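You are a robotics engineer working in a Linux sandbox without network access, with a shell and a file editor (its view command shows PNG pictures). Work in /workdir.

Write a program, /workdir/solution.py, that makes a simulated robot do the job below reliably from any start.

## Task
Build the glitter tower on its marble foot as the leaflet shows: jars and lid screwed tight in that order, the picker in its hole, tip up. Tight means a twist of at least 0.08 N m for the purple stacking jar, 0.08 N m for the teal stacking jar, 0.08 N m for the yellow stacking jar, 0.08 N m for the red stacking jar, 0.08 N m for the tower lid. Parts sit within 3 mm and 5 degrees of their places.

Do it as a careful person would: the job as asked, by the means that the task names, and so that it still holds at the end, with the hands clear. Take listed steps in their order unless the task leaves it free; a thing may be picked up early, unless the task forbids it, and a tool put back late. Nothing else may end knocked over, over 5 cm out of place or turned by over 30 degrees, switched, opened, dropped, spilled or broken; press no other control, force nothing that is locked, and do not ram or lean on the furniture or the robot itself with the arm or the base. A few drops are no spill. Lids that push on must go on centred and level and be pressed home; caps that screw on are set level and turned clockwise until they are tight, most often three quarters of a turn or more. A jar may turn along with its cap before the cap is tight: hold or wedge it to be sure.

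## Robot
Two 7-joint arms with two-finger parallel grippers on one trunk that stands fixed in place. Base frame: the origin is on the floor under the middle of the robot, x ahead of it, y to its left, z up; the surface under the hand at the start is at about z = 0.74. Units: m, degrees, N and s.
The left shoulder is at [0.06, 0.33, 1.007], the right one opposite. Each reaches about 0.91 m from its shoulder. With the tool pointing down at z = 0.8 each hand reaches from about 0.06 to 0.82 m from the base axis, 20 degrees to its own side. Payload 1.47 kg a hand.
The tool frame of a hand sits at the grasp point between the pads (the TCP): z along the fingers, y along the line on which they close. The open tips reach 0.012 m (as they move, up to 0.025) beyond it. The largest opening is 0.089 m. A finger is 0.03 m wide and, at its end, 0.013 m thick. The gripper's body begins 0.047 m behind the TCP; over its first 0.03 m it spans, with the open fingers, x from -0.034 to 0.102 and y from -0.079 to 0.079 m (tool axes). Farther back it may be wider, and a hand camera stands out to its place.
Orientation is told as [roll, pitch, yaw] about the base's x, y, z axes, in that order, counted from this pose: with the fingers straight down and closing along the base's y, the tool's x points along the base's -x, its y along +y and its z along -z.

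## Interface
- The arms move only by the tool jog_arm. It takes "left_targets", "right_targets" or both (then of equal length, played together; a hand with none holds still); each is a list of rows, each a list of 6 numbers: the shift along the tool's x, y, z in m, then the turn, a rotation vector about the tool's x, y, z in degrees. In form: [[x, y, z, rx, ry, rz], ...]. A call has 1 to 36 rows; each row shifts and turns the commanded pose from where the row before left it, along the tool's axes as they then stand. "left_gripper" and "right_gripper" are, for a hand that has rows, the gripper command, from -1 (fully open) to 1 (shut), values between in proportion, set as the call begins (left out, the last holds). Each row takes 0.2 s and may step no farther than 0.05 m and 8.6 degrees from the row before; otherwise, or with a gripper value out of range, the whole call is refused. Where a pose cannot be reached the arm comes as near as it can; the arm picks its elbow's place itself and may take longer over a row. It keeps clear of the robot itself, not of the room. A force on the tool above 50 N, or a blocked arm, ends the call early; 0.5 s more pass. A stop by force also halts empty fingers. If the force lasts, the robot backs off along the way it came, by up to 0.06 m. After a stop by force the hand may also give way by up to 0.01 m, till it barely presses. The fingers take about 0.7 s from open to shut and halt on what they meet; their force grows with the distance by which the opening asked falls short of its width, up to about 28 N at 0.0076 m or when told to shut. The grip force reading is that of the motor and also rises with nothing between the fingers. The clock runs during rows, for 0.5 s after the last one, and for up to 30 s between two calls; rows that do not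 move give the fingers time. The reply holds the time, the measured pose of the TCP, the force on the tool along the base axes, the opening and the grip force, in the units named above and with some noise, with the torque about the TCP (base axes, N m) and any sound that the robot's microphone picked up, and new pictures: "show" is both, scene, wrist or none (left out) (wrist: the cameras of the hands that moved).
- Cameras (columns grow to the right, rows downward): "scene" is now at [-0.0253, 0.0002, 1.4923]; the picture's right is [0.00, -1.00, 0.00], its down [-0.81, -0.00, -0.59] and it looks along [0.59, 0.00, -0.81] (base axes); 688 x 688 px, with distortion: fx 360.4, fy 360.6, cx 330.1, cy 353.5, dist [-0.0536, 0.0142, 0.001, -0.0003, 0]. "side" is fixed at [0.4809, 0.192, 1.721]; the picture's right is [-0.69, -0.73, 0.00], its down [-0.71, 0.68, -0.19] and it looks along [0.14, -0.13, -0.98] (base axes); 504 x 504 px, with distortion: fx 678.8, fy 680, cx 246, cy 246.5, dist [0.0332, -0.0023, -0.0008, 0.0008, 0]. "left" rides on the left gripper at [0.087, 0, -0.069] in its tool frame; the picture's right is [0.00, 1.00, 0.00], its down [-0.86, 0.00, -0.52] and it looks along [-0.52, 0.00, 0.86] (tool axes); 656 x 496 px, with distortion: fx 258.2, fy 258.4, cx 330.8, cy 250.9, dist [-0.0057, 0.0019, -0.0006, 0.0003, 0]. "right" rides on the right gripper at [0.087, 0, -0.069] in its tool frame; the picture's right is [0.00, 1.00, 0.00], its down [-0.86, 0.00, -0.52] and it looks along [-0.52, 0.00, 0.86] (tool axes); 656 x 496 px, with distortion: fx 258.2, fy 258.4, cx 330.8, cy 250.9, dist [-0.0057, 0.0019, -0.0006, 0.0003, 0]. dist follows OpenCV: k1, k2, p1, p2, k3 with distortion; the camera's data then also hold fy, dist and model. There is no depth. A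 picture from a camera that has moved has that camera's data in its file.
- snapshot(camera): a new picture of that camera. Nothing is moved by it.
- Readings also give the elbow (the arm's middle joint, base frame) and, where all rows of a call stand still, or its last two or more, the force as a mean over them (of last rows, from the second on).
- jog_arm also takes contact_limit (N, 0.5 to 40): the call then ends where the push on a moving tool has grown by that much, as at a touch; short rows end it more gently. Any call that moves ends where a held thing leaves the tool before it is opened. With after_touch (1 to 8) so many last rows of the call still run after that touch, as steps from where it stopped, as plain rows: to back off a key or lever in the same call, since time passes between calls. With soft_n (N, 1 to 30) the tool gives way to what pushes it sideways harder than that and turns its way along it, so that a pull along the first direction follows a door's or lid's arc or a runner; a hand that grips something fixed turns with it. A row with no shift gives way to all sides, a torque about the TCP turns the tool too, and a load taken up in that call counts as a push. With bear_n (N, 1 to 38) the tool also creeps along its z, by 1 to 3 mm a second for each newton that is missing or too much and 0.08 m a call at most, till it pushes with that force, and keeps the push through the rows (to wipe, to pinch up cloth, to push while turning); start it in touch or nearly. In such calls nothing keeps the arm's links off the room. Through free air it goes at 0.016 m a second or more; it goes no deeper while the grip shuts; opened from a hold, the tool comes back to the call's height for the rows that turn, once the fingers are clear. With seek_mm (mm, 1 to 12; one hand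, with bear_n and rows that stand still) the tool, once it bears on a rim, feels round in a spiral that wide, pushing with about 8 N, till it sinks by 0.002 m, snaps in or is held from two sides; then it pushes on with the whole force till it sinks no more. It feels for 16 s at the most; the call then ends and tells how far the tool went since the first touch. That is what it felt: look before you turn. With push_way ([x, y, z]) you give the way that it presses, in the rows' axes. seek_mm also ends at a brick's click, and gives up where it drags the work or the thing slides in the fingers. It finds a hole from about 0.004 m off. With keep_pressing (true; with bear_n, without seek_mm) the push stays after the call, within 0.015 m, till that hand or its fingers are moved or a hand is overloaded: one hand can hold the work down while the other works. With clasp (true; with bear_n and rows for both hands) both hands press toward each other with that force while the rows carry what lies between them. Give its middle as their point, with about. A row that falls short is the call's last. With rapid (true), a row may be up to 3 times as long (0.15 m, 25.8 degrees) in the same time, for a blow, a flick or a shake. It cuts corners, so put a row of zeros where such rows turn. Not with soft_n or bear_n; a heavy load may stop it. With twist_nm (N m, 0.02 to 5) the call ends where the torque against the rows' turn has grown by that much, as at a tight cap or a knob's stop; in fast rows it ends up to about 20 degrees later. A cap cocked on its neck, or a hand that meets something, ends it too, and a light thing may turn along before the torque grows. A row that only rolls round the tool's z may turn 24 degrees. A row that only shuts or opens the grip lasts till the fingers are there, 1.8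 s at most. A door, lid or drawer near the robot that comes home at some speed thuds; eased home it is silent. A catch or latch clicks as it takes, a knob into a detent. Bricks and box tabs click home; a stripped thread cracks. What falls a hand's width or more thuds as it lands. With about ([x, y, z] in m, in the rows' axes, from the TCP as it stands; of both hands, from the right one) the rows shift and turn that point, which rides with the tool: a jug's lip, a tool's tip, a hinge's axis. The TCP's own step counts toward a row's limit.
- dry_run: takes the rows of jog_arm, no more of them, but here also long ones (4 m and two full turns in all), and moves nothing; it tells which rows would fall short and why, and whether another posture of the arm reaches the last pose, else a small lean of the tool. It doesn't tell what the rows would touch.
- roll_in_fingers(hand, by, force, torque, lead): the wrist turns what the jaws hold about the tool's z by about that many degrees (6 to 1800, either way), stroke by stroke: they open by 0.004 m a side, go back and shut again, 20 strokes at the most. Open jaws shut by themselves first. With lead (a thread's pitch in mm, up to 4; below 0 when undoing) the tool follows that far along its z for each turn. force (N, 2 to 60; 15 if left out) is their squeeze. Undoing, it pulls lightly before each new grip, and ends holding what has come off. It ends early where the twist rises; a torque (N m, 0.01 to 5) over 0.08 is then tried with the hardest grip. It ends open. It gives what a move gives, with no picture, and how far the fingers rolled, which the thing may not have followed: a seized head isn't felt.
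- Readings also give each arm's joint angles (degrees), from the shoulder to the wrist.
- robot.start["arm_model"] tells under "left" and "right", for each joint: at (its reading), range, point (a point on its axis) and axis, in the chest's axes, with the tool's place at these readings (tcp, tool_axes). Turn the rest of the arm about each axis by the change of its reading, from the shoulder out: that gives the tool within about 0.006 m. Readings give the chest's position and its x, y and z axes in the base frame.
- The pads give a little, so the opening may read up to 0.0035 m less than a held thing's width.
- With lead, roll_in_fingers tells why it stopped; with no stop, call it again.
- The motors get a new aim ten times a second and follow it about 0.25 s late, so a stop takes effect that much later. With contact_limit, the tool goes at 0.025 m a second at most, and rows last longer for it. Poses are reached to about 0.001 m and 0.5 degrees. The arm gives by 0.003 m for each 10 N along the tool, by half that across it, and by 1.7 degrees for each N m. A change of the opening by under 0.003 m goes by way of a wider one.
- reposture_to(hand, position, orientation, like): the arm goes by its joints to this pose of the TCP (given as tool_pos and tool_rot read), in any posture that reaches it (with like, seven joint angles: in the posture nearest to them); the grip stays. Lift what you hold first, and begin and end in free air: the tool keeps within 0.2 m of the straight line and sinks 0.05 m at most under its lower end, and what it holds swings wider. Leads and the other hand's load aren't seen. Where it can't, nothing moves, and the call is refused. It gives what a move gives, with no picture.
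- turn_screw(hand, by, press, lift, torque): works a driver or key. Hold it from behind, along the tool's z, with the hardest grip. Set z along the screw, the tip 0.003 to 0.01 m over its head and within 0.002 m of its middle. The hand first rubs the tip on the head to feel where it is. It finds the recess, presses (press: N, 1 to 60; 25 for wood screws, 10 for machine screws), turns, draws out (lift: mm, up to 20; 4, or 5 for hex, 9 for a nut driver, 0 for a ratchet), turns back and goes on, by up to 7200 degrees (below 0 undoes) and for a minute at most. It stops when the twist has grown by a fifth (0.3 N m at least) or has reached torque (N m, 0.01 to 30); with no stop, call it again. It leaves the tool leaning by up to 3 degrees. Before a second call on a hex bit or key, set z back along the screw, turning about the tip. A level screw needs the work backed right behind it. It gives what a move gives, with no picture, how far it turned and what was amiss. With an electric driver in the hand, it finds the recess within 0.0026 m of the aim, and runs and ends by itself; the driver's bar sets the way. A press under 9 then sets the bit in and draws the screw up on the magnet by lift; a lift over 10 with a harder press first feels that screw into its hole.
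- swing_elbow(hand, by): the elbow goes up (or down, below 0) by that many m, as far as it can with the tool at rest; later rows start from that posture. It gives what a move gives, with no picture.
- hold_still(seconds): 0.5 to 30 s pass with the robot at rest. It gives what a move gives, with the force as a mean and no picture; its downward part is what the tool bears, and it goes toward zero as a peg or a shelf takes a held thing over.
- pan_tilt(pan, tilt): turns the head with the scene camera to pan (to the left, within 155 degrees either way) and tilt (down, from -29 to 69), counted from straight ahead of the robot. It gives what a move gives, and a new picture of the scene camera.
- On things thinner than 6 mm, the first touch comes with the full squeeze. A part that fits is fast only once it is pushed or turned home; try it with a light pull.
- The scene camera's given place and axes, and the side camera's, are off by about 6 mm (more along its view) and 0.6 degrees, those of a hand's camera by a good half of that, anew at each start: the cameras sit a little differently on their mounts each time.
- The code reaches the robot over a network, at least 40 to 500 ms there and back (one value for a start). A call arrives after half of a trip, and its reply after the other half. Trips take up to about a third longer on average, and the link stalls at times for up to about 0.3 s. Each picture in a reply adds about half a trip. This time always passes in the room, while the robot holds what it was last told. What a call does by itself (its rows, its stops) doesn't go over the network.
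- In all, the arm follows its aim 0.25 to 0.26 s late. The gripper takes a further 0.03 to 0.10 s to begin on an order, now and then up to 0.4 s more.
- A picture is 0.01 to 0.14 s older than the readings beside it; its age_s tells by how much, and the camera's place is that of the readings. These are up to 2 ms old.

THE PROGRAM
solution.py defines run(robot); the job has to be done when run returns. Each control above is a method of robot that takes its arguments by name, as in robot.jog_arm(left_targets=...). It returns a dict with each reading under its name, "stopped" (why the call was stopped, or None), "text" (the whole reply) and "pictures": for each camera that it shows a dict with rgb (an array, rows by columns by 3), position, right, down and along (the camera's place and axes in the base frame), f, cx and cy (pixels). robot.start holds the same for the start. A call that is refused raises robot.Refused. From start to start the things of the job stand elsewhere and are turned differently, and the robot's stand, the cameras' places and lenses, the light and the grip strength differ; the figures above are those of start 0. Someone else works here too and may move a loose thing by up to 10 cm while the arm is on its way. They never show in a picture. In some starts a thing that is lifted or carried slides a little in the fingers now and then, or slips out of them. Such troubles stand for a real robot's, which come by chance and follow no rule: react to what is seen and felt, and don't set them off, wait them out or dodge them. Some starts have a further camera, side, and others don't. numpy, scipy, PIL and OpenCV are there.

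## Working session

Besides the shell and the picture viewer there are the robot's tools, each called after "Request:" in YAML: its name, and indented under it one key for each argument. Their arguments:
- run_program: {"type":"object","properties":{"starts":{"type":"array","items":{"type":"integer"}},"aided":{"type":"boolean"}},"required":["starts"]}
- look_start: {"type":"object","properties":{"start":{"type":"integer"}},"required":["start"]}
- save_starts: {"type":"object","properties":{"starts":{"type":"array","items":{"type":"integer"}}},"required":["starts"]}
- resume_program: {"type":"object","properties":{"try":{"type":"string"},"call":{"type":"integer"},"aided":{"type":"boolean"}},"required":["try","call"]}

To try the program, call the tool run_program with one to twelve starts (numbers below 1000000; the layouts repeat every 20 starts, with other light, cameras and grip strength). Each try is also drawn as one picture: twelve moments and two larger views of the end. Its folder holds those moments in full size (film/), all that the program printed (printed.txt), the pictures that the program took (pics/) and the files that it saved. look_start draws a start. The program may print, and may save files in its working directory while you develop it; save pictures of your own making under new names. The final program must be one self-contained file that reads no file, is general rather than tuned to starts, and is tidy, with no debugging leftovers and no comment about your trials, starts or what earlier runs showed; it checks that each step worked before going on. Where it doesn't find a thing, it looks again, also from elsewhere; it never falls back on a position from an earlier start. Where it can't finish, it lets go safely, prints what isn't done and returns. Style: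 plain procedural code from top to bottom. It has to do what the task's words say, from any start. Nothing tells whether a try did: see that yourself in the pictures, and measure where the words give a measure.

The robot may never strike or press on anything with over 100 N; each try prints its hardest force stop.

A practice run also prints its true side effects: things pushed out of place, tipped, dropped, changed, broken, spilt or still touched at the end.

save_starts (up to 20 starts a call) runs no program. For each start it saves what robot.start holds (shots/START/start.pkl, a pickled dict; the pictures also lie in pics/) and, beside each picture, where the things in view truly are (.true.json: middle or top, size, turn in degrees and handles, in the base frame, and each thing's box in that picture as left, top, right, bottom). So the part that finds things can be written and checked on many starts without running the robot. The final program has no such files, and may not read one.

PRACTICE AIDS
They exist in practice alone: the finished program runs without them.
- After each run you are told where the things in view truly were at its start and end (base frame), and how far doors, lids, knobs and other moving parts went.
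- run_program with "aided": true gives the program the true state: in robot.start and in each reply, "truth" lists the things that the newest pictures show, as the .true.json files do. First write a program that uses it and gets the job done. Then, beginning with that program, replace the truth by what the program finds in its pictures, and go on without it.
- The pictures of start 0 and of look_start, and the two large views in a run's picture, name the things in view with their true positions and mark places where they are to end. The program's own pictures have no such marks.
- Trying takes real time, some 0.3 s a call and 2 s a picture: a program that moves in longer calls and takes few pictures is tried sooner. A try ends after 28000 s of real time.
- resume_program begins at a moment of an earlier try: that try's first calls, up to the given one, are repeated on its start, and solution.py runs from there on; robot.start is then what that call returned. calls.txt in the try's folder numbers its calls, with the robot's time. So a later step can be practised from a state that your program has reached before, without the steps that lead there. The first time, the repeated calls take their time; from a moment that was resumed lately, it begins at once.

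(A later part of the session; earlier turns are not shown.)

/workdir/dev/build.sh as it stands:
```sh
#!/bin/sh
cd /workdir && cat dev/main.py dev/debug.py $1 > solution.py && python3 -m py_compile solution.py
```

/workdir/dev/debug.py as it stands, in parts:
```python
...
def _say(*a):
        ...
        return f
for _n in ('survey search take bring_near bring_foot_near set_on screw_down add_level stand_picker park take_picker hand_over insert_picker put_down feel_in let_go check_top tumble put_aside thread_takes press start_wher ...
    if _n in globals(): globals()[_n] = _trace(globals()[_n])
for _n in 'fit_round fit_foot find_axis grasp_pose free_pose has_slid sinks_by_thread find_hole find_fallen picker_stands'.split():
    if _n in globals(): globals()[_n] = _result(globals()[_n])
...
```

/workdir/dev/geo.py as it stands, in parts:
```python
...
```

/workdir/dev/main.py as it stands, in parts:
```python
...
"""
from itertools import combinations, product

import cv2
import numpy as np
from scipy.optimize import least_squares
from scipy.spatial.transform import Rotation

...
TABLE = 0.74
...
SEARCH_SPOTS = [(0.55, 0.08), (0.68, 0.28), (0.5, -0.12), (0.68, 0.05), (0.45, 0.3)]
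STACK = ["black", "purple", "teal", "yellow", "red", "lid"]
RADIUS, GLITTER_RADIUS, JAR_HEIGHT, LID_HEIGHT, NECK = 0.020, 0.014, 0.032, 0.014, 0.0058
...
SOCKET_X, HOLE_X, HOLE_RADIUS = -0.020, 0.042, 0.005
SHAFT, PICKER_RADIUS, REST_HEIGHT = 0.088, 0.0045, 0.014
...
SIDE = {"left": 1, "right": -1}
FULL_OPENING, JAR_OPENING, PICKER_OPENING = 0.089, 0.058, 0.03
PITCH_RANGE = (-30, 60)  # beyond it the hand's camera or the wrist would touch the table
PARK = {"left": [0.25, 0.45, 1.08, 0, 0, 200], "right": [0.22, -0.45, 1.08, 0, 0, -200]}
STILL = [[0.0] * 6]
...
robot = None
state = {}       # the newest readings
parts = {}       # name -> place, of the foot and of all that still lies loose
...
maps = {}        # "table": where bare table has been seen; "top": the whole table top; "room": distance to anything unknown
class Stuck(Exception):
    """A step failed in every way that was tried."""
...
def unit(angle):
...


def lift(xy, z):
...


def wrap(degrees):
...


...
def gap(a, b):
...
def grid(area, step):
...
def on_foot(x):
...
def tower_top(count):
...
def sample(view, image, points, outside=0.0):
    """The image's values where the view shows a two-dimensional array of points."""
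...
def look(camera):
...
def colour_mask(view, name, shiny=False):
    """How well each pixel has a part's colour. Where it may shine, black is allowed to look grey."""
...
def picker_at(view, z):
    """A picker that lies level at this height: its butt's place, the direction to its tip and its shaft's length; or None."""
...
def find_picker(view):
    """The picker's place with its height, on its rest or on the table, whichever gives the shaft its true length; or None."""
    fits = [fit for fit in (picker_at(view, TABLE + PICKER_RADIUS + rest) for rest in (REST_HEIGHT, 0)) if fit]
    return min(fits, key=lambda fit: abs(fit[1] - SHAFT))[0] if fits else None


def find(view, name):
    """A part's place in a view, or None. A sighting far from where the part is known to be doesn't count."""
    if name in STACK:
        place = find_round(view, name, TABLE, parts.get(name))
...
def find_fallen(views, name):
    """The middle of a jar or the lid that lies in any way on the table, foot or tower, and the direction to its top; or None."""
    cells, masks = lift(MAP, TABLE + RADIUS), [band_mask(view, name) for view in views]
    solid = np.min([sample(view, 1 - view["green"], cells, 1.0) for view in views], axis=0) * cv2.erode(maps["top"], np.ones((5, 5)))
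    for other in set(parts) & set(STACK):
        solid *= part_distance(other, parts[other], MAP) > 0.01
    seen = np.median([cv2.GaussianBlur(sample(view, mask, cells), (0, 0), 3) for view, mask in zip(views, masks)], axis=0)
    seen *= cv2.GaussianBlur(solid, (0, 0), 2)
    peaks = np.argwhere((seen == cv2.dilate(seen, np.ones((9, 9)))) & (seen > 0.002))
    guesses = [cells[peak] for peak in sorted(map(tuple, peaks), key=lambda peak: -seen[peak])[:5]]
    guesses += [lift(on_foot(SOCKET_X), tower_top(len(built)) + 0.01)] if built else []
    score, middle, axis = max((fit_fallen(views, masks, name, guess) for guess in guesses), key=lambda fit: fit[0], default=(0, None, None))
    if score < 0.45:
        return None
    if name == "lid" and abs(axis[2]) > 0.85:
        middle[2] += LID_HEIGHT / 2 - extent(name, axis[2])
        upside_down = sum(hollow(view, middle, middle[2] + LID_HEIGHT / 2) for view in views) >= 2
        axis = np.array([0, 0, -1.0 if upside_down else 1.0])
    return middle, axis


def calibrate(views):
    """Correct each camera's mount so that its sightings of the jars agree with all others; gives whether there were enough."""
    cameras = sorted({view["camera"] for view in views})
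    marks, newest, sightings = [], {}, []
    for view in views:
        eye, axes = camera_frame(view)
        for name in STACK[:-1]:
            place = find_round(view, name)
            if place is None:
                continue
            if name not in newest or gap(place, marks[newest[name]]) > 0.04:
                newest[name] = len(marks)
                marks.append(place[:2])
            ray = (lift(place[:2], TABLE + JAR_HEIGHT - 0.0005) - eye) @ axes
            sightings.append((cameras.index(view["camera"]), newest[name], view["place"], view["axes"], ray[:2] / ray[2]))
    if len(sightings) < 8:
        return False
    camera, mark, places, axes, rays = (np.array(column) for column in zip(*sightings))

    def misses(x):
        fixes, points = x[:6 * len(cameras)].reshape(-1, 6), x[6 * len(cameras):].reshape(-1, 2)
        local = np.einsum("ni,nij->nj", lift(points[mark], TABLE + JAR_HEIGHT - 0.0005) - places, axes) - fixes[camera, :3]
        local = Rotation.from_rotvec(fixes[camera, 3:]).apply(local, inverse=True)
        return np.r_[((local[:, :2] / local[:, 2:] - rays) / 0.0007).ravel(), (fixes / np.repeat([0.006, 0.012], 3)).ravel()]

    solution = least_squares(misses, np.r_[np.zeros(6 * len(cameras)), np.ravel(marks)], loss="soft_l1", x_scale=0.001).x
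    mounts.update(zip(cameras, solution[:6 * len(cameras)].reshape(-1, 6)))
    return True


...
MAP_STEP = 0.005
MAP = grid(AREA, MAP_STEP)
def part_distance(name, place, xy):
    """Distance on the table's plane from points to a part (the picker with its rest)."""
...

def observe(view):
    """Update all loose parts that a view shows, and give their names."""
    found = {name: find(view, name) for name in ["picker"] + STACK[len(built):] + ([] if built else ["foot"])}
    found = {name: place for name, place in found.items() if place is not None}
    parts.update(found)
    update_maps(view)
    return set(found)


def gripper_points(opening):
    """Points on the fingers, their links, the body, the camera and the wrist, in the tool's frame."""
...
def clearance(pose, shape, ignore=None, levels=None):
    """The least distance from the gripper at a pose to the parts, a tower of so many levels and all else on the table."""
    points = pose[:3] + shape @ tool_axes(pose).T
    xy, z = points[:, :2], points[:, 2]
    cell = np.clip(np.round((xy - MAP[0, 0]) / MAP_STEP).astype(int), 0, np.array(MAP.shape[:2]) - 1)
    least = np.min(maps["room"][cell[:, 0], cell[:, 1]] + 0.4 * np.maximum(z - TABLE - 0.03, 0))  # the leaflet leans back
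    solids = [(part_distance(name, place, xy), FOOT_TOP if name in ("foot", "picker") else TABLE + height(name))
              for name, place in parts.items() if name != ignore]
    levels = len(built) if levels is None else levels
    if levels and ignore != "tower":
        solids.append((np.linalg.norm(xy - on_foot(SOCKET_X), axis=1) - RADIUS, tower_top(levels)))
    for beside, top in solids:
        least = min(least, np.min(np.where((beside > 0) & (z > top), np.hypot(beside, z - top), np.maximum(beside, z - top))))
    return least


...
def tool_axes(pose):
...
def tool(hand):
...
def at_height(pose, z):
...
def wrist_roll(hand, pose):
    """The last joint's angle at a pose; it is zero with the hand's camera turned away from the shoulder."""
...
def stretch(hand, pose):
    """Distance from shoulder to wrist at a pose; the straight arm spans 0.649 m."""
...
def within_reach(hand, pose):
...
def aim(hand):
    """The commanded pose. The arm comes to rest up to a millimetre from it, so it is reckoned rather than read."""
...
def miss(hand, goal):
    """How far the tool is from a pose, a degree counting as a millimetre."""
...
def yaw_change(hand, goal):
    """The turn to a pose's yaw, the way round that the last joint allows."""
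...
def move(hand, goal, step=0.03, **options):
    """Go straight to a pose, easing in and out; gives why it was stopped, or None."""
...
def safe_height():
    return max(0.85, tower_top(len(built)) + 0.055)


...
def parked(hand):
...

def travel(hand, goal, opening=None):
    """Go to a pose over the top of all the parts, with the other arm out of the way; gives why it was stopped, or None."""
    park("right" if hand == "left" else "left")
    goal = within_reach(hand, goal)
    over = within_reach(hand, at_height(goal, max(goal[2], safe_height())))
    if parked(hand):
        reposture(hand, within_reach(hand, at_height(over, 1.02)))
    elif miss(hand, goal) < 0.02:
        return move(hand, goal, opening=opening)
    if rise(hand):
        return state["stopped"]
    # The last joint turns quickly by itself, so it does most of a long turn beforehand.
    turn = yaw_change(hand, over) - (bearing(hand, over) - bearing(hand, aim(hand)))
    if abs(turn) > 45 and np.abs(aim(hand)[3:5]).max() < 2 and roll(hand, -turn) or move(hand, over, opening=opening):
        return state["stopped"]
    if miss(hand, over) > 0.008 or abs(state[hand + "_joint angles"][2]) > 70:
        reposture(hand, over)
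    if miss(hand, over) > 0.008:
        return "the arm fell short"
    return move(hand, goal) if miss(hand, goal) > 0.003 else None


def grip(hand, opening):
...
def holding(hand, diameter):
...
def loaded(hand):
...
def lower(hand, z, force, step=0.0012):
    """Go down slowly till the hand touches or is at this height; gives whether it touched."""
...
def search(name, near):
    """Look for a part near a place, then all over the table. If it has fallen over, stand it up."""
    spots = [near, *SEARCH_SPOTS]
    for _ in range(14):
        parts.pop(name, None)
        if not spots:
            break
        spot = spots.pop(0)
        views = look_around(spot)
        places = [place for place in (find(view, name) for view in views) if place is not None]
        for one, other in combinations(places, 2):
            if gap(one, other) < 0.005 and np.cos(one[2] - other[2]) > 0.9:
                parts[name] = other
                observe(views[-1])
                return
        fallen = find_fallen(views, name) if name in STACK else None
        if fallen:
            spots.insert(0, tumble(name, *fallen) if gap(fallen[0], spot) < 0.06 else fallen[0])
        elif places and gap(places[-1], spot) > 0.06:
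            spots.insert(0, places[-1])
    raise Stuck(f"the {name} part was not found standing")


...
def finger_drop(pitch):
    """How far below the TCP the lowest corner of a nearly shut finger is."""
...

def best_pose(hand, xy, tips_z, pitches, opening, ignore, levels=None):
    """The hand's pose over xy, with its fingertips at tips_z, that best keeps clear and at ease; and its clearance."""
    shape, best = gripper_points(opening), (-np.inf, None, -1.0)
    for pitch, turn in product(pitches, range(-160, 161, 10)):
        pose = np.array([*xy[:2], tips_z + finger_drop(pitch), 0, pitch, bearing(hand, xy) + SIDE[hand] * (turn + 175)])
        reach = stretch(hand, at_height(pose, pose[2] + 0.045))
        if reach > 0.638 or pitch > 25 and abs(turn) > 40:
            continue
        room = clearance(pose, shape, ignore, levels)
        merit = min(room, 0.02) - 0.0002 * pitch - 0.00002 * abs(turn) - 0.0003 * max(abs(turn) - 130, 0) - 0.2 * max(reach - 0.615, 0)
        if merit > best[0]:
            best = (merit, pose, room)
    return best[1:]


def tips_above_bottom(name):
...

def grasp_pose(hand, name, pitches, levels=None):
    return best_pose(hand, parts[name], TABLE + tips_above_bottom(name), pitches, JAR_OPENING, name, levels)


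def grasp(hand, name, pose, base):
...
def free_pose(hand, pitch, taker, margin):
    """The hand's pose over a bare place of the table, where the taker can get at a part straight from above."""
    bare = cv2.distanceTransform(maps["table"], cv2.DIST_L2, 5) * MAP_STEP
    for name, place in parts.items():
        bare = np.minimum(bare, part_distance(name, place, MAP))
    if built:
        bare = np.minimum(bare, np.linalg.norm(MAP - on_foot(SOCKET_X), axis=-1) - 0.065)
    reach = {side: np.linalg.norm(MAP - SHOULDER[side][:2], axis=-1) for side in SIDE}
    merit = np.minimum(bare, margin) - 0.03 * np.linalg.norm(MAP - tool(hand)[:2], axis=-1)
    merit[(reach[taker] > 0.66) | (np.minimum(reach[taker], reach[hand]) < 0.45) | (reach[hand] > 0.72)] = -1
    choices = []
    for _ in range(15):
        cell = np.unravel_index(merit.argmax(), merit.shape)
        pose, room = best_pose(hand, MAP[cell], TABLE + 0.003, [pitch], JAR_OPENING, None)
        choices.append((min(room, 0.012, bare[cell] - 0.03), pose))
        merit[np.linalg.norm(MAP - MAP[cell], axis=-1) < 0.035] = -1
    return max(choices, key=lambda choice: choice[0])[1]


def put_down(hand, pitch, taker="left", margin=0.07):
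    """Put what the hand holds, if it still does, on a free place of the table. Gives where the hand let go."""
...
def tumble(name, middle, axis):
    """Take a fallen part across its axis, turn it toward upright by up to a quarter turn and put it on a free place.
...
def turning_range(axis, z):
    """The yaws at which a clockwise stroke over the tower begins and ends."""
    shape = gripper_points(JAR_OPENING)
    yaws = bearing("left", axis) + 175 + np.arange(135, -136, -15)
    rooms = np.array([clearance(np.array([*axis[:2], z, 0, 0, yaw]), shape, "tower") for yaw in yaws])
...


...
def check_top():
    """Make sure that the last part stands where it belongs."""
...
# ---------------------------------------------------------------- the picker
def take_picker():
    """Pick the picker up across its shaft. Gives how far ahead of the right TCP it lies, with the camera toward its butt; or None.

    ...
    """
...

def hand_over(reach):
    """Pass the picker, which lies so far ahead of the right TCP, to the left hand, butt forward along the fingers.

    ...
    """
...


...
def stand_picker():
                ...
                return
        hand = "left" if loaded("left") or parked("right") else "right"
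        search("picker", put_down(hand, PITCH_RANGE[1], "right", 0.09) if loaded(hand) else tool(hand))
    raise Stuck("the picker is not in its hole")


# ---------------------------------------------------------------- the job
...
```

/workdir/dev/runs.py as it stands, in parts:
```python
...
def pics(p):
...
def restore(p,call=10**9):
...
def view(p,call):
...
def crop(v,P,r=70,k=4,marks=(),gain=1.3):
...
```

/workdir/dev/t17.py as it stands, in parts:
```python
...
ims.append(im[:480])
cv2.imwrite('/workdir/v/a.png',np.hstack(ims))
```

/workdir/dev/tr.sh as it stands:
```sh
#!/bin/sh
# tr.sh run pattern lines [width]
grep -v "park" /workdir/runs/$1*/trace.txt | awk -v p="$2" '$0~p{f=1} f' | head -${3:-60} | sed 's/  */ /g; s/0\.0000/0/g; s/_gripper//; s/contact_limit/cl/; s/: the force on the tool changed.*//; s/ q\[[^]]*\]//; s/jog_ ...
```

```bash
cd /workdir; python3 dev/slips.py '0[12]*' | cut -c1-200; sh dev/tr.sh 025_start0 "DROP|TRUE.*pick|> search|< search|take_picker|hand_over|insert_picker|picker_stands" 60 170 | sed 's/^[^:]*txt://'
```

```text
017_start1 #38 bring_near yellow after 3s [0.8318,0.2128,0.8507] -> [0.7094,0.1342,0.8496] jog_ 0
020_start1 #144 set_on yellow after 4s [0.7115,0.1395,0.8931] -> [0.7114,0.1395,0.8928] jog_ 1
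020_start3 #54 set_on black after 3s [0.731,0.2142,0.8489] -> [0.6052,0.0499,0.8497] jog_ 0
020_start3 #139 set_on purple after 6s [0.7425,0.334,0.8496] -> [0.5866,0.0418,0.862] jog_ 0
020_start6 #163 set_on yellow after 4s [0.733,0.2625,0.8908] -> [0.7341,0.264,0.8916] jog_ 1
020_start6 #179 set_on yellow after 5s [0.7347,0.2628,0.8924] -> [0.734,0.2642,0.8926] jog_ 1
020_start7 #128 set_on yellow after 3s [0.5358,0.2147,0.8917] -> [0.5357,0.2138,0.8917] jog_ 1
024_start1 #41 put_down left after 5s [0.8039,0.3115,0.8502] -> [0.7139,0.3948,0.8503] jog_ 0
024_start12 #90 set_on black after 9s [0.6794,0.266,0.8149] -> [0.6751,0.2623,0.8225] jog_ 0
024_start5 #230 set_on red after 6s [0.6001,-0.0734,0.919] -> [0.6798,0.2078,0.9402] jog_ 1
024_start6 #56 put_down left after 6s [0.818,0.1945,0.8493] -> [0.7152,0.259,0.8519] jog_ 0
025_start15 #254 set_on red after 4s [0.504,-0.1388,0.9193] -> [0.5053,-0.139,0.9192] jog_ 4
47 {'bring_near': 84, 'set_on': 210, 'screw_down': 140, 'put_down': 125, 'hand_over': 21, 'insert_picker': 21, 'tumble': 24}
 14.2 #6 TRUE gem picker [0.56, -0.111, 0.758] 90 -147.0
 14.2 #6 TRUE purple stacking jar [0.574, 0.21, 0.756] 0 -135.0
 14.2 #6 TRUE teal stacking jar [0.463, -0.042, 0.756] 0 -117.0
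 14.2 #6 TRUE yellow stacking jar [0.672, 0.194, 0.756] 0 -79.0
 14.2 #6 TRUE red stacking jar [0.409, 0.018, 0.756] 0 -154.0
 14.2 #6 TRUE tower lid [0.825, 0.184, 0.747] 0 106.0
 14.2 #6 TRUE picker rest [0.555, -0.103, 0.749] 0 -147.0
 14.2 #7 r n4 [0.4666,-0.0464,0.8903] r[0.2,0.0,-105.4] F[0.4,0.5,0.5] w0.0888 g0.0 
 15.8 #8 r n1 [0.4665,-0.0467,0.8913] r[0.2,0.0,-105.1] F[0.7,0.9,-0.1] w0.0888 g0.0 {'right': -1.0}
 16.5 #9 snap {'camera': 'right'}
 16.5 #10 r n5 [0.4661,-0.0456,0.8911] r[0.1,0.0,174.8] F[0.2,-0.4,0.1] w0.0888 g0.1 
 18.4 #11 r n1 [0.4659,-0.0457,0.8908] r[0.2,-0.1,175.1] F[-1.0,-0.9,-0.2] w0.0888 g0.2 {'right': -1.0}
 19.1 #12 snap {'camera': 'right'}
 19.1 #13 r n5 [0.4666,-0.0458,0.8909] r[-0.3,0.0,94.8] F[0.7,0.7,-0.5] w0.0888 g0.0 
 20.9 #14 r n1 [0.4666,-0.0458,0.8908] r[-0.2,0.0,95.1] F[0.1,-0.1,0.5] w0.0888 g0.0 {'right': -1.0}
 21.6 #15 snap {'camera': 'right'}
 21.6 #16 r n4 [0.4667,-0.045,0.9996] r[-0.3,0.0,95.1] F[-0.4,-0.3,0.3] w0.0888 g0.1 
 23.1 #17 repo r n0 [0.2197,-0.4499,1.0799] r[-0.1,0.1,160.0] F[0.4,0.7,-0.8] w0.0888 g0.2 
 26.6 #18 repo l n0 [0.4659,-0.0463,1.0193] r[0.0,0.1,17.3] F[0.0,-0.3,0.0] w0.0889 g0.0 
 29.5 #19 l n5 [0.4688,-0.0453,0.8905] r[0.1,0.1,17.2] F[-0.8,0.1,-0.3] w0.0889 g0.0 {'left': -1.0}
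 31.1 #20 snap {'camera': 'left'}
 31.1 #21 l n5 [0.4689,-0.0449,0.8909] r[0.0,0.1,97.5] F[0.0,0.5,-0.8] w0.0889 g0.2 
 32.8 #22 l n1 [0.4666,-0.0452,0.8908] r[0.0,0.1,97.2] F[0.2,-0.5,-0.3] w0.0889 g0.0 {'left': -1.0}
 33.5 #23 snap {'camera': 'left'}
 33.5 #24 l n5 [0.4657,-0.0462,0.8902] r[0.3,0.0,177.4] F[0.2,0.3,-0.2] w0.0889 g0.1 
 35.2 #25 l n1 [0.466,-0.047,0.8907] r[0.3,0.0,177.2] F[0.5,-0.1,-0.3] w0.0889 g0.2 {'left': -1.0}
 36.0 #26 snap {'camera': 'left'}
 36.0 #27 l n4 [0.4668,-0.0468,0.8913] r[0.2,0.1,-102.5] F[0.5,0.8,1.1] w0.0889 g0.1 
 37.5 #28 l n1 [0.4665,-0.0457,0.8898] r[0.1,0.2,-102.8] F[0.4,-0.1,-0.2] w0.0889 g0.1 {'left': -1.0}
 38.2 #29 snap {'camera': 'left'}
 38.2 #29 = mounts {'left': [-0.9, 4.8, -0.4, 0.1, -0.12, -0.16], 'right': [0.6, -1.1, -0.7, 0.02, -0.38, -0.06], 'scene': [-0.2, 1.2, -0.6, -0.09, -0.28, -0.13]}
 38.2 #29 = fit_foot {..} [0.5800 0.0360 1.8850] 0.0090 -> [0.5879 0.0352 1.8991]
 38.2 #29 = fit_foot {..} [0.5760 0.0320 1.8850] 0.0090 -> [0.5861 0.0365 1.8847]
 38.2 #29 = fit_foot {..} [0.7000 -0.1840 2] 0.0090 -> None
 38.2 #29 = fit_foot {..} [0.5840 0.0360 1.8850] 0.0090 -> [0.5868 0.0371 1.8810]
 38.2 #29 = fit_foot {..} [0.5840 0.0320 1.8850] 0.0090 -> [0.5865 0.0363 1.8802]
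 38.2 #29 = fit_foot {..} [0.5800 0.0320 1.8850] 0.0090 -> [0.5843 0.0353 1.8858]
 38.2 #29 = fit_foot {..} [0.5840 0.0320 1.8850] 0.0090 -> [0.5862 0.0360 1.8880]
 38.2 #29 = fit_foot {..} [0.5840 0.0360 1.8850] 0.0090 -> [0.5867 0.0372 1.8822]
 38.2 #29 = fit_foot {..} [0.7000 -0.1880 2] 0.0090 -> None
 38.2 #29 = fit_round {..} black [0.6680 -0.0480] 0.7400 -> [0.6676 -0.0477 0]
 38.2 #29 = fit_round {..} black [0.5040 -0.1940] 0.7400 -> None
 38.2 #29 = fit_round {..} black [0.6040 0.0160] 0.7400 -> None
 38.2 #29 = fit_round {..} black [0.8600 0.0920] 0.7400 -> None
 38.2 #29 = fit_round {..} black [0.6060 -0.4500] 0.7400 -> None
 38.2 #29 = fit_round {..} black [0.6260 -0.0340] 0.7400 -> None
 38.2 #29 = fit_round {..} black [0.3280 -0.1100] 0.7400 -> None
 38.2 #29 = fit_round {..} black [0.5560 -0.1720] 0.7400 -> None
 38.2 #29 = fit_round {..} black [0.6340 -0.0280] 0.7400 -> None
 38.2 #29 = fit_round {..} black [0.6780 -0.4100] 0.7400 -> None
 38.2 #29 = fit_round {..} black [0.6660 -0.0480] 0.7400 -> [0.6677 -0.0475 -0]
 38.2 #29 = fit_round {..} black [0.3780 0.0800] 0.7400 -> None
 38.2 #29 = fit_round {..} black [0.3600 -0.1540] 0.7400 -> None
 38.2 #29 = fit_round {..} black [0.2240 0.3580] 0.7400 -> None
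 38.2 #29 = fit_round {..} black [0.3140 -0.3600] 0.7400 -> None
 38.2 #29 = fit_round {..} black [0.2920 -0.3720] 0.7400 -> None
 38.2 #29 = fit_round {..} black [0.6660 -0.0480] 0.7400 -> [0.6677 -0.0476 -0]
 38.2 #29 = fit_round {..} black [0.5180 0.0920] 0.7400 -> None
 38.2 #29 = fit_round {..} black [0.5860 -0.1280] 0.7400 -> None
 38.2 #29 = fit_round {..} black [0.6280 -0.0540] 0.7400 -> None
```

```bash
cd /workdir; cat dev/tr.sh; grep -E "DROP|TRUE gem|> search|< search|take_picker|hand_over|insert_picker|picker_stands" runs/025_start0/trace.txt | cut -c1-150
```

```text
#!/bin/sh
# tr.sh run pattern lines [width]
grep -v "park" /workdir/runs/$1*/trace.txt | awk -v p="$2" '$0~p{f=1} f' | head -${3:-60} | sed 's/  */ /g; s/0\.0000/0/g; s/_gripper//; s/contact_limit/cl/; s/: the force on the tool changed.*//; s/ q\[[^]]*\]//; s/jog_ //; s/ T\[[^]]*\]//' | cut -c1-${4:-330}
  14.2 #6      TRUE gem picker [0.56, -0.111, 0.758] 90 -147.0
 133.4 #74   > search foot [0.5867 0.0372 1.8822]
 144.6 #84   < search None
 172.7 #102   > search foot [0.5852 0.0366 1.8830]
 184.6 #112   < search None
 555.6 #341   > take_picker
 565.3 #347   < take_picker None
 565.3 #347   > take_picker
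 571.8 #351   < take_picker 0.0166
 571.8 #351   DROP picker
 574.8 #353   > search picker [0.5309 -0.0455 0.8954 0.1000 0.0000 -58]
 585.2 #360        TRUE gem picker [0.591, -0.017, 0.766] 90 111.0
 642.1 #406   < search None
 642.1 #406   > take_picker
```

```bash
cd /workdir; cat > dev/mover.py <<'E'
import re,glob,sys,numpy as np
for p in sys.argv[1:]:
  for f in sorted(glob.glob('/workdir/runs/'+p+'/trace.txt')):
    last={}; ctx=''; touched=set(); out=[]
    for l in open(f):
        c=re.search(r'> (add_level|bring_near|bring_foot_near|stand_picker|take|tumble) ?([a-z ]*)',l)
        if c:
            if c.group(1) in('add_level','stand_picker'): ctx=c.group(0)[2:]
        c=re.search(r'> (set_on|put_aside|tumble) (left |right )?([a-z]+)',l)
        if c: touched.add(c.group(3))
        if re.search(r"contact_limit': 25",l): touched.add('foot')
        if '> hand_over' in l: touched.add('picker')
        b=re.search(r'#(\d+) +TRUE (.*?) (\[.*\])',l)
        if b:
            n=b.group(2); x=np.array(eval(b.group(3)))
            if n in last and np.linalg.norm(x[:2]-last[n][:2])>0.02:
                k=[t for t in touched if t in n]
                if not k or 'foot' in n: out.append('%s #%s [%s] %.0fmm%s'%(n[:8],b.group(1),ctx,1000*np.linalg.norm(x[:2]-last[n][:2]),' (touched)' if k else ''))
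            last[n]=x
    if out: print(f.split('/')[-2],'; '.join(out))
E
python3 dev/mover.py '02*' | cut -c1-220
```

```text
020_start1 purple s #48 [] 108mm; yellow s #62 [add_level black] 142mm
020_start10 purple s #48 [add_level black] 265mm
020_start11 marble f #33 [] 36mm; marble f #37 [] 53mm; marble f #47 [] 65mm (touched)
020_start3 black st #47 [add_level black] 143mm
020_start4 marble f #40 [] 40mm (touched); black st #57 [] 197mm; teal sta #71 [] 212mm; red stac #85 [] 256mm
020_start5 yellow s #50 [] 142mm; tower li #64 [add_level black] 201mm; purple s #94 [add_level purple] 33mm
020_start6 black st #48 [] 230mm; yellow s #62 [] 109mm; tower li #76 [add_level black] 174mm
020_start8 red stac #47 [add_level black] 195mm; teal sta #97 [add_level teal] 74mm
020_start9 black st #48 [] 228mm; yellow s #62 [] 286mm; tower li #76 [add_level black] 231mm
021_start6 marble f #251 [] 59mm
022_start10 marble f #205 [] 90mm; black st #205 [] 85mm; gem pick #205 [] 21mm; purple s #205 [] 85mm; teal sta #205 [] 85mm; tower li #205 [] 28mm; picker r #205 [] 24mm
023_start10 black st #48 [add_level black] 70mm; purple s #48 [add_level black] 264mm
023_start8 red stac #47 [add_level black] 195mm
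023_start9 black st #48 [] 229mm; yellow s #62 [] 286mm; tower li #76 [add_level black] 230mm; yellow s #207 [add_level yellow] 56mm
024_start11 red stac #182 [add_level red] 85mm
024_start3 black st #33 [] 79mm
024_start4 marble f #40 [] 39mm (touched)
024_start5 yellow s #34 [] 56mm
024_start6 teal sta #151 [add_level teal] 97mm
024_start7 teal sta #130 [add_level teal] 64mm
025_start0 gem pick #360 [stand_picker] 99mm
025_start15 tower li #71 [] 67mm
025_start17 purple s #47 [] 59mm
```

```bash
cd /workdir; grep -n -B14 -A3 "#205 .*TRUE marble" runs/022_start10/trace.txt | sed 's/  */ /g; s/ q\[[^]]*\]//; s/ T\[[^]]*\]//' | cut -c1-200; echo; grep -n -B12 -A3 "#251 .*TRUE marble" runs/021_start6/trace.txt | sed 's/  */ /g; s/ q\[[^]]*\]//; s/ T\[[^]]*\]//' | cut -c1-200
```

```text
6- 324.1 #196 TRUE teal stacking jar [0.673, 0.158, 0.823] 0 169.0
7- 324.1 #196 TRUE yellow stacking jar [0.704, 0.397, 0.756] 0 -49.0
8- 324.1 #196 TRUE red stacking jar [0.62, 0.29, 0.756] 0 111.0
9- 324.1 #196 TRUE tower lid [0.716, 0.273, 0.747] 0 -138.0
10- 324.1 #196 TRUE picker rest [0.575, 0.032, 0.749] 0 -178.0
11- 324.1 #197 jog_ l n21 [0.617,-0.0515,0.7643] r[-0.1,0.2,77.4] F[-4.1,-1.1,7.0] w0.0 g22.8 {'bear_n': 6, 'twist_nm': 0.11} !! stops so far: 2, the hardest at 50 N
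12- 331.3 #198 snap {'camera': 'scene'}
13- 331.3 #199 jog_ l n4 [0.6178,-0.0503,0.7652] r[-0.2,0.2,77.7] F[0.4,-0.4,0.5] w0.0 g22.7 {'bear_n': 1} !! stops so far: 2, the hardest at 50 N
14- 332.9 #200 jog_ l n3 [0.6179,-0.0505,0.7655] r[-0.2,0.2,77.7] F[0.0,0.3,0.2] w0.0578 g0.0 {'left_gripper': -0.3} !! stops so far: 2, the hardest at 50 N
15- 334.6 #201 jog_ l n11 [0.6183,-0.0506,0.7662] r[0.4,-0.3,-65.7] F[-0.6,0.1,0.1] w0.0578 g0.0 !! stops so far: 2, the hardest at 50 N
16- 337.6 #202 jog_ l n8 [0.6712,0.1592,0.7652] r[0.2,-0.1,-65.6] F[-2.9,-1.6,-0.2] w0.0578 g0.1 !! stops so far: 2, the hardest at 50 N
17- 339.9 #203 jog_ l n3 [0.6716,0.1597,0.7655] r[0.2,0.0,-65.4] F[-0.5,0.4,0.8] w0.0 g19.6 {'left_gripper': 1.0} !! stops so far: 2, the hardest at 50 N
18- 341.5 #204 jog_ l n21 [0.6729,0.16,0.7647] r[0.7,0.3,-98.1] F[0.4,0.6,0.4] w0.0 g19.1 {'bear_n': 6, 'twist_nm': 0.11} !! stops so far: 2, the hardest at 50 N stopped in row 5 (left hand): the torq
19- 343.4 #205 snap {'camera': 'scene'}
20: 343.4 #205 TRUE marble foot [0.725, 0.222, 0.751] 0 -43.0
21- 343.4 #205 TRUE black stacking jar [0.71, 0.235, 0.769] 0 124.0
22- 343.4 #205 TRUE gem picker [0.573, 0.041, 0.758] 90 -166.0
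23- 343.4 #205 TRUE purple stacking jar [0.71, 0.234, 0.795] 0 148.0

14- 468.1 #242 TRUE tip holder [0.925, 0.39, 0.75] 0 -135.0
15- 468.1 #242 TRUE cheetah nail tip [0.95, 0.415, 0.771] 0 -135.0
16- 468.1 #242 TRUE zebra nail tip [0.974, 0.44, 0.771] 0 -135.0
17- 468.1 #243 jog_ l n21 [0.6782,0.1059,0.7645] r[-0.8,-0.8,95.2] F[2.9,-0.7,6.6] w0.0 g21.1 {'bear_n': 6, 'twist_nm': 0.11} !! stops so far: 1, the hardest at 57 N
18- 476.2 #244 snap {'camera': 'scene'}
19- 476.2 #245 jog_ l n4 [0.6751,0.1057,0.7647] r[-0.4,-0.9,95.4] F[0.7,0.7,1.1] w0.0 g21.4 {'bear_n': 1} !! stops so far: 1, the hardest at 57 N
20- 478.4 #246 jog_ l n3 [0.6761,0.1067,0.7644] r[-0.5,-1.0,95.5] F[2.1,0.1,0.0] w0.0575 g0.0 {'left_gripper': -0.3} !! stops so far: 1, the hardest at 57 N
21- 480.4 #247 jog_ l n10 [0.6757,0.106,0.7648] r[0.6,1.2,-75.5] F[0.8,0.7,0.4] w0.0578 g0.2 !! stops so far: 1, the hardest at 57 N
22- 483.3 #248 jog_ l n3 [0.6401,0.058,0.7663] r[0.4,0.2,-75.4] F[2.8,2.2,2.7] w0.0578 g0.1 !! stops so far: 1, the hardest at 57 N
23- 484.8 #249 jog_ l n3 [0.6387,0.055,0.7643] r[0.0,0.2,-75.6] F[-0.2,-0.4,0.4] w0.0003 g20.7 {'left_gripper': 1.0} !! stops so far: 1, the hardest at 57 N
24- 486.7 #250 jog_ l n21 [0.6392,0.0519,0.7643] r[-0.1,0.1,13.8] F[0.0,-3.3,4.9] w0.0003 g21.1 {'bear_n': 6, 'twist_nm': 0.11} !! stops so far: 1, the hardest at 57 N
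25- 494.2 #251 snap {'camera': 'scene'}
26: 494.2 #251 TRUE marble foot [0.57, 0.012, 0.751] 0 110.0
27- 494.2 #252 jog_ l n4 [0.6388,0.0556,0.7649] r[0.2,0.1,14.2] F[0.1,-0.4,0.6] w0.0003 g21.1 {'bear_n': 1} !! stops so far: 1, the hardest at 57 N
28- 496.5 #253 jog_ l n3 [0.6389,0.0551,0.7651] r[0.2,-0.1,14.3] F[-0.7,-0.7,0.4] w0.0584 g0.1 {'left_gripper': -0.3} !! stops so far: 1, the hardest at 57 N
29- 498.4 #254 jog_ l n14 [0.6382,0.0551,0.7648] r[0.2,0.0,-75.4] F[1.8,-0.2,-0.3] w0.058 g0.0 !! stops so far: 1, the hardest at 57 N
```

```bash
cd /workdir; cp dev/main.py dev/main_v4.py; cat > /tmp/ed1.py <<'E'
import re
s=open('/workdir/dev/main.py').read()
def rep(a,b,n=1):
    global s
    assert s.count(a)==n,(s.count(a),a)
    s=s.replace(a,b)
rep("from itertools import combinations, product\n","from itertools import combinations, product\n")
rep("from scipy.optimize import least_squares\n","from scipy import ndimage\nfrom scipy.optimize import least_squares\n")
rep('''PARK = {''','''CARRY_HEIGHT = TABLE + 0.08  # a held part just clears the loose ones
STROKE_START = 135  # the last joint's angle where a clockwise stroke begins
PARK = {''')
rep('''def calibrate(views):''','''def find_fallen_picker(views, near):
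    """The middle and the direction of the picker's shaft, from the space that has its colour in all views; or None."""
    plane = grid(np.repeat(near[:2], 2) + [-0.2, 0.2, -0.2, 0.2], 0.002)
    cells = np.array([lift(plane, z) for z in np.arange(TABLE - 0.006, TABLE + 0.1, 0.002)])
    seen = np.min([sample(view, colour_mask(view, "picker"), cells.reshape(-1, *cells.shape[2:])) for view in views], axis=0)
    possible = (room_at(plane) > -0.01) & (np.linalg.norm(plane - on_foot(SOCKET_X), axis=-1) > RADIUS + 0.002)
    labels, _ = ndimage.label((seen.reshape(cells.shape[:3]) > 0.4) & possible, np.ones((3, 3, 3)))
    points = cells[labels == np.bincount(labels[labels > 0], minlength=2)[1:].argmax() + 1]
    if len(points) < 200:
        return None
    middle = points.mean(0)
    _, spread, directions = np.linalg.svd(points - middle, full_matrices=False)
    return (middle, directions[0]) if spread[0] > 2 * spread[1] else None


def calibrate(views):''')
rep('''def observe(view):''','''def room_at(xy):
    cell = np.clip(np.round((xy - MAP[0, 0]) / MAP_STEP).astype(int), 0, np.array(MAP.shape[:2]) - 1)
    return maps["room"][cell[..., 0], cell[..., 1]]


def observe(view):''')
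rep('''    cell = np.clip(np.round((xy - MAP[0, 0]) / MAP_STEP).astype(int), 0, np.array(MAP.shape[:2]) - 1)
    least = np.min(maps["room"][cell[:, 0], cell[:, 1]] + 0.4''','''    least = np.min(room_at(xy) + 0.4''')
rep('''    return max(0.85, tower_top(len(built)) + 0.055)
''','''    return max(0.85, tower_top(len(built)) + (0.11 if built == STACK else 0.055))  # the picker sticks out farther
''')
rep('''def travel(hand, goal, opening=None):''','''def carry(hand, goal):
    """Take a load low over the loose parts toward a pose, as far as there is room; gives why it was stopped, or None."""
    start, end = (within_reach(hand, at_height(pose, CARRY_HEIGHT)) for pose in (aim(hand), goal))
    path = start + np.linspace(0, 1, 40)[:, None] * np.r_[(end - start)[:5], yaw_change(hand, end)]
    shape = np.vstack([gripper_points(0), gripper_points(2 * RADIUS)])
    rooms = np.array([clearance(pose, shape) for pose in path])
    count = np.argmin(np.r_[rooms > np.clip(rooms[0] - 0.001, 0.004, 0.012), False])
    return move(hand, start) or move(hand, path[count - 1]) if count > 4 else None


def travel(hand, goal, opening=None):''')
rep('''    elif miss(hand, goal) < 0.02:
        return move(hand, goal, opening=opening)
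''','''    elif loaded(hand) and built != STACK and tool(hand)[2] < CARRY_HEIGHT - 0.01 and carry(hand, goal):
        return state["stopped"]
    if miss(hand, goal) < 0.02 or miss(hand, at_height(goal, tool(hand)[2])) < 0.005:
        return move(hand, goal, opening=opening)
''')
rep('''def best_pose(hand, xy, tips_z, pitches, opening, ignore, levels=None):
    """The hand's pose over xy, with its fingertips at tips_z, that best keeps clear and at ease; and its clearance."""
''','''def best_pose(hand, xy, tips_z, pitches, opening, ignore, levels=None, wish=0):
    """The hand's pose over xy, with its fingertips at tips_z, that best keeps clear and at ease; and its clearance.

    The wish is for the last joint's angle.
    """
''')
rep('''        merit = min(room, 0.02) - 0.0002 * pitch - 0.00002 * abs(turn) - 0.0003 * max(abs(turn) - 130, 0) - 0.2 * max(reach - 0.615, 0)
''','''        strain = 0.0002 * pitch + 0.00004 * abs(turn - wish) + 0.0003 * max(abs(turn) - 130, 0) + 0.2 * max(reach - 0.615, 0)
        merit = min(room, 0.02) + 2 * min(room, 0.008) - strain
''')
rep('''def grasp_pose(hand, name, pitches, levels=None):
    return best_pose(hand, parts[name], TABLE + tips_above_bottom(name), pitches, JAR_OPENING, name, levels)
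''','''def grasp_pose(hand, name, pitches, levels=None):
    wish = STROKE_START if levels else 0
    return best_pose(hand, parts[name], TABLE + tips_above_bottom(name), pitches, JAR_OPENING, name, levels, wish)
''')
rep('''TABLE + 0.003, [pitch], JAR_OPENING, None)''','''TABLE + 0.003, [pitch], JAR_OPENING, None, wish=wrist_roll(hand, tool(hand)))''')
rep('''np.arange(135, -136, -15)''','''np.arange(STROKE_START, -STROKE_START - 1, -15)''')
open('/workdir/dev/main.py','w').write(s)
E
python3 /tmp/ed1.py; grep -n "def tumble" -A34 dev/main.py | head -5
```

```text
909:def tumble(name, middle, axis):
910-    """Take a fallen part across its axis, turn it toward upright by up to a quarter turn and put it on a free place.
911-
912-    Gives where to look for it next.
913-    """
```

```bash
cd /workdir; cat > /tmp/ed2.py <<'E'
s=open('/workdir/dev/main.py').read()
def rep(a,b,n=1):
    global s
    assert s.count(a)==n,(s.count(a),a)
    s=s.replace(a,b)
rep('''    fits = [fit for fit in (picker_at(view, TABLE + PICKER_RADIUS + rest) for rest in (REST_HEIGHT, 0)) if fit]
    return min(fits, key=lambda fit: abs(fit[1] - SHAFT))[0] if fits else None
''','''    fits = [fit for fit in (picker_at(view, TABLE + PICKER_RADIUS + rest) for rest in (REST_HEIGHT, 0)) if fit]
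    if not fits:
        return None
    place = min(fits, key=lambda fit: abs(fit[1] - SHAFT))[0]
    shaft = place[:2] + np.linspace(0, SHAFT, 12)[:, None] * unit(place[2])
    return None if built and part_distance("foot", parts["foot"], shaft).min() < 0 else place
''')
rep('''    """Look for a part near a place, then all over the table. If it has fallen over, stand it up."""
    spots = [near, *SEARCH_SPOTS]
''','''    """Look for a part near a place, then all over the table. If it has fallen over, put it down properly."""
    spots, laid = [near, *SEARCH_SPOTS], np.zeros(3)
''')
rep('''        fallen = find_fallen(views, name) if name in STACK else None
        if fallen:
            spots.insert(0, tumble(name, *fallen) if gap(fallen[0], spot) < 0.06 else fallen[0])
        elif places and gap(places[-1], spot) > 0.06:
            spots.insert(0, places[-1])
    raise Stuck(f"the {name} part was not found standing")
''','''        fallen = find_fallen(views, name) if name in STACK else find_fallen_picker(views, spot) if name == "picker" and built else None
        if fallen and gap(fallen[0], spot) > 0.06:
            spots.insert(0, fallen[0])
        elif fallen and name == "picker":
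            spots.insert(0, relay_picker(*fallen))
        elif fallen:
            # On its side a part looks much the same both ways round, so the way it was laid down counts for more.
            middle, axis = fallen
            spot, laid = tumble(name, middle, -axis if abs(axis[2]) < 0.5 and axis @ laid < -0.5 else axis)
            spots.insert(0, spot)
        elif places and gap(places[-1], spot) > 0.06:
            spots.insert(0, places[-1])
    raise Stuck(f"the {name} part was not found in a state to be taken")
''')
rep('''    Gives where to look for it next.
    """
    opening, best = 0.066''','''    Gives where to look for it next, and how its axis should lie there.
    """
    opening, best = 0.066''')
rep('''        return middle
    grip(hand, 0)
    return put_down(hand, pitch)
''','''        return middle, axis
    grip(hand, 0)
    return put_down(hand, pitch), tool_axes(tool(hand)) @ (axis @ tool_axes(pose))
''')
a=s.index('def take_picker():'); b=s.index('def hand_over(')
s=s[:a]+'''def relay_picker(middle, axis):
    """Take the picker across its shaft in any way that has room, and lay it where the right hand can take it.

    Gives where to look for it next.
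    """
    shape, best = gripper_points(PICKER_OPENING), (-np.inf, None, None)
    heading, shifts = np.degrees(np.arctan2(axis[1], axis[0])), np.linspace(-0.04, 0.04, 9)
    for hand, pitch, askew, flip, shift, depth in product(SIDE, range(-30, 46, 15), (0, -20, 20), (0, 180), shifts, (0.001, 0.003, 0.007)):
        pose, point = np.array([0, 0, 0, 0, pitch, heading + flip + askew], float), middle + shift * axis
        pose[:2] = (point - tool_axes(pose) @ [-0.012 * np.sign(pitch), 0, 0.024])[:2]
        pose[2] = max(point[2] - depth, TABLE + 0.0015) + finger_drop(pitch)
        if abs(wrist_roll(hand, pose)) > (40 if pitch > 25 else 160) or stretch(hand, at_height(pose, pose[2] + 0.04)) > 0.638:
            continue
        room = clearance(at_height(pose, pose[2] + 0.008), shape, "picker")
        merit = min(room, 0.008) + 0.5 * depth - 0.05 * abs(shift) - 0.00005 * (abs(pitch) + abs(askew))
        if merit > best[0] and clearance(pose, shape, "picker") > 0.001:
            best = (merit, hand, pose)
    _, hand, pose = best
    if hand is None:
        raise Stuck("the picker can't be reached")
    if travel(hand, at_height(pose, pose[2] + 0.04), PICKER_OPENING):
        return middle
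    if lower(hand, pose[2], 5, 0.004) and tool(hand)[2] > pose[2] + 0.004:
        return middle
    grip(hand, 0)
    if not holding(hand, 2 * PICKER_RADIUS):
        grip(hand, PICKER_OPENING)
        return middle
    parts.pop("picker", None)
    return put_down(hand, pose[4], "right", 0.09)


def take_picker():
    """Pick the picker up in the right hand, with the camera toward its butt. Gives how far ahead of the TCP it lies, or None."""
    place = parts["picker"]
    pose = np.array([*(place[:2] + 0.04 * unit(place[2])), max(place[3] + 0.017, TABLE + 0.0255), 0, 0, np.degrees(place[2])])
    pose[5] += wrist_roll("right", pose) - np.clip(wrist_roll("right", pose), -165, 165)
    if stretch("right", at_height(pose, pose[2] + 0.04)) > 0.641 or clearance(pose, gripper_points(PICKER_OPENING), "picker") < 0.002:
        search("picker", relay_picker(lift(pose[:2], place[3]), lift(unit(place[2]), 0)))
        return None
    if travel("right", at_height(pose, pose[2] + 0.04), PICKER_OPENING):
        return None
    if "picker" not in observe(look("right")):
        search("picker", pose)
        return None
    if np.abs((parts["picker"] - place)[[0, 1, 3]]).max() > 0.0015 or move("right", pose, 0.004, contact_limit=5):
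        return None
    grip("right", 0)
    if not holding("right", 2 * PICKER_RADIUS):
        grip("right", PICKER_OPENING)
        return None
    del parts["picker"]
    return tool("right")[2] - place[3]


'''+s[b:]
rep('''        hand = "left" if loaded("left") or parked("right") else "right"
        search("picker", put_down(hand, PITCH_RANGE[1], "right", 0.09) if loaded(hand) else tool(hand))
''','''        hand = "left" if loaded("left") or parked("right") else "right"
        spot = put_down(hand, PITCH_RANGE[1] if hand == "left" else 0, "right", 0.09) if loaded(hand) else tool(hand)
        check_top()
        search("picker", spot)
''')
open('/workdir/dev/main.py','w').write(s)
d=open('/workdir/dev/debug.py').read()
d=d.replace("start_where_it_fell')","start_where_it_fell relay_picker carry')").replace("find_fallen picker_stands","find_fallen find_fallen_picker picker_stands")
open('/workdir/dev/debug.py','w').write(d)
E
python3 /tmp/ed2.py; cat > dev/t24.py <<'E'
from runs import *
import time
p='025_start0'; restore(p,353); P=pics(p); cs=[c for c in sorted(P) if c>353]
print(cs, m.built, list(m.parts))
for i in range(0,len(cs)-2,3):
    vs=[view(p,c) for c in cs[i:i+3]]
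    spot=np.mean([v['place'][:2] for v in vs],0); t=time.time()
    print(cs[i],spot.round(2),m.find_fallen_picker(vs,spot),[m.find(v,'picker') is not None for v in vs],round(time.time()-t,1))
vs=[view(p,c) for c in cs[:3]]
cv2.imwrite('/workdir/v/a.png',np.hstack([crop(v,np.array([.591,-.017,.766]),100,2) for v in vs]))
E
cd dev; python3 t24.py
```

```text
[360, 364, 367, 370, 373, 377, 379, 383, 387, 390, 393, 397, 399, 403, 406] ['black', 'purple', 'teal', 'yellow', 'red', 'lid'] ['foot']
360 [ 0.53 -0.05] (array([ 0.56349231, -0.02678974,  0.76468462]), array([-0.91867938, -0.38737957,  0.07723516])) [False, False, False] 3.4
370 [0.55 0.08] None [False, False, False] 3.0
379 [ 0.54 -0.04] (array([ 0.56360687, -0.02705036,  0.76451502]), array([-0.91419532, -0.39177139,  0.10374051])) [False, False, False] 3.7
390 [0.68 0.28] None [False, False, False] 4.1
399 [ 0.49 -0.11] (array([ 0.56939683, -0.02358571,  0.76391111]), array([ 0.93797466,  0.34633662, -0.01595268])) [False, False, False] 3.2
```

View /workdir/v/a.png

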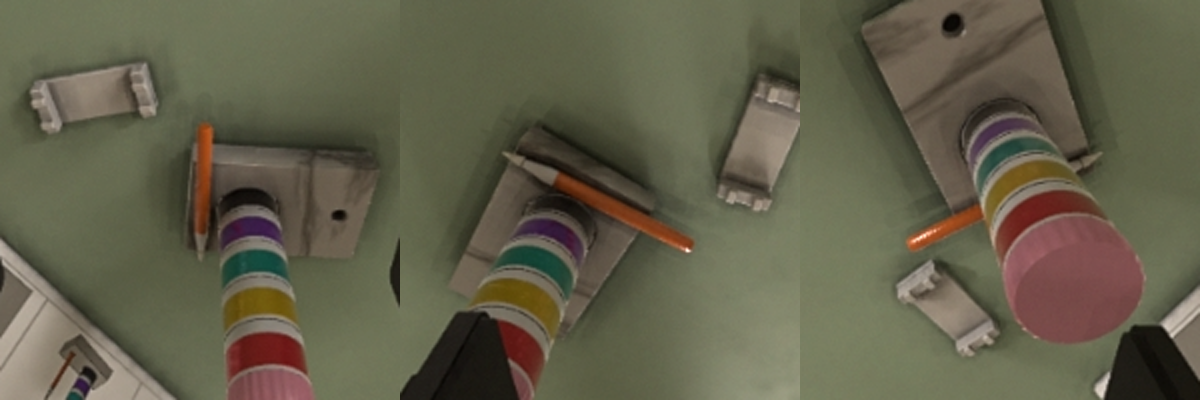

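```bash
cd /workdir; cat > /tmp/ed3.py <<'E'
s=open('/workdir/dev/main.py').read()
def rep(a,b,n=1):
    global s
    assert s.count(a)==n,(s.count(a),a)
    s=s.replace(a,b)
rep('''    """The middle and the direction of the picker's shaft, from the space that has its colour in all views; or None."""''',
'''    """The middle of the picker's shaft and the way from there to one end, from the space that has its colour in all views; or None."""''')
rep('''    return (middle, directions[0]) if spread[0] > 2 * spread[1] else None''','''    return (middle, directions[0] * np.percentile((points - middle) @ directions[0], 95)) if spread[0] > 2 * spread[1] else None''')
rep('''def relay_picker(middle, axis):''','''def relay_picker(middle, half):''')
rep('''    heading, shifts = np.degrees(np.arctan2(axis[1], axis[0])), np.linspace(-0.04, 0.04, 9)
''','''    heading, shifts = np.degrees(np.arctan2(half[1], half[0])), np.linspace(-1, 1, 9)
''')
rep("middle + shift * axis\n","middle + shift * half\n")
rep("- 0.05 * abs(shift) -","- 0.002 * abs(shift) -")
rep("lift(unit(place[2]), 0)))","lift(0.01 * unit(place[2]), 0)))")
open('/workdir/dev/main.py','w').write(s)
E
python3 /tmp/ed3.py; cat > dev/t24.py <<'E'
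from runs import *
import time
p='025_start0'; restore(p,353); P=pics(p); cs=[c for c in sorted(P) if c>353]
class X(Exception): pass
def tr(hand,pose,o): print('   ',hand,pose.round(4),m.wrist_roll(hand,pose).round(),m.clearance(m.at_height(pose,pose[2]-0.032),m.gripper_points(.03))); raise X
m.travel=tr
for i in (0,6,12):
    vs=[view(p,c) for c in cs[i:i+3]]
    spot=np.mean([v['place'][:2] for v in vs],0); f=m.find_fallen_picker(vs,spot); t=time.time()
    print(f)
    try: m.relay_picker(*f)
    except (X,m.Stuck) as e: print(repr(e),time.time()-t)
E
cd dev; python3 t24.py
```

```text
(array([ 0.56349231, -0.02678974,  0.76468462]), array([-0.0189778 , -0.00800237,  0.0015955 ]))
    left [ 0.5445 -0.0348  0.8233  0.      0.     22.8637] -115.0 0.00903595906747737
X() 3.781776189804077
(array([ 0.56360687, -0.02705036,  0.76451502]), array([-0.01883938, -0.00807347,  0.00213784]))
    left [ 0.5448 -0.0351  0.8237  0.      0.     23.1972] -115.0 0.00910125726183321
X() 3.8291099071502686
(array([ 0.56939683, -0.02358571,  0.76391111]), array([ 0.02431033,  0.00897632, -0.00041346]))
    left [  0.5501  -0.0307   0.8244   0.     -15.      20.2661] -118.0 0.009857788184661112
X() 2.897444486618042
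```

```bash
cd /workdir; cat > dev/x3.py <<'E'

# ---- experiment: let go of the load on purpose at random moments, to exercise the recovery
_move, _rng, _left = move, [], {'jar': 2, 'picker': 2}
def move(hand, goal, step=0.03, **o):
    if not _rng: _rng.append(np.random.default_rng(int(1e4 * abs(robot.start['left_tool_pos'][1])) + _SEED))
    kind = 'picker' if built == STACK else 'jar'
    both = loaded('left') and loaded('right')
    if loaded(hand) and not both and 'contact_limit' not in o and _left[kind] and miss(hand, goal) > 0.015 and _rng[0].random() < _P[kind]:
        _left[kind] -= 1
        start = aim(hand); change = np.array(goal, float) - start; change[3:] = wrap(change[3:])
        f = _rng[0].uniform(0.2, 0.9)
        _move(hand, start + f * change)
        _say('DROP', kind, len(built), tool(hand))
        w = state[hand + '_grip_width']
        _move(hand, start + min(1, f + 0.15) * change, opening=w + 0.012); grip(hand, 0)
        state['stopped'] = 'dropped on purpose'
        return state['stopped']
    return _move(hand, goal, step, **o)
_SEED, _P = 1, {'jar': 0.07, 'picker': 0.25}
E
sh dev/build.sh dev/x3.py
```

```text
(no output)
```

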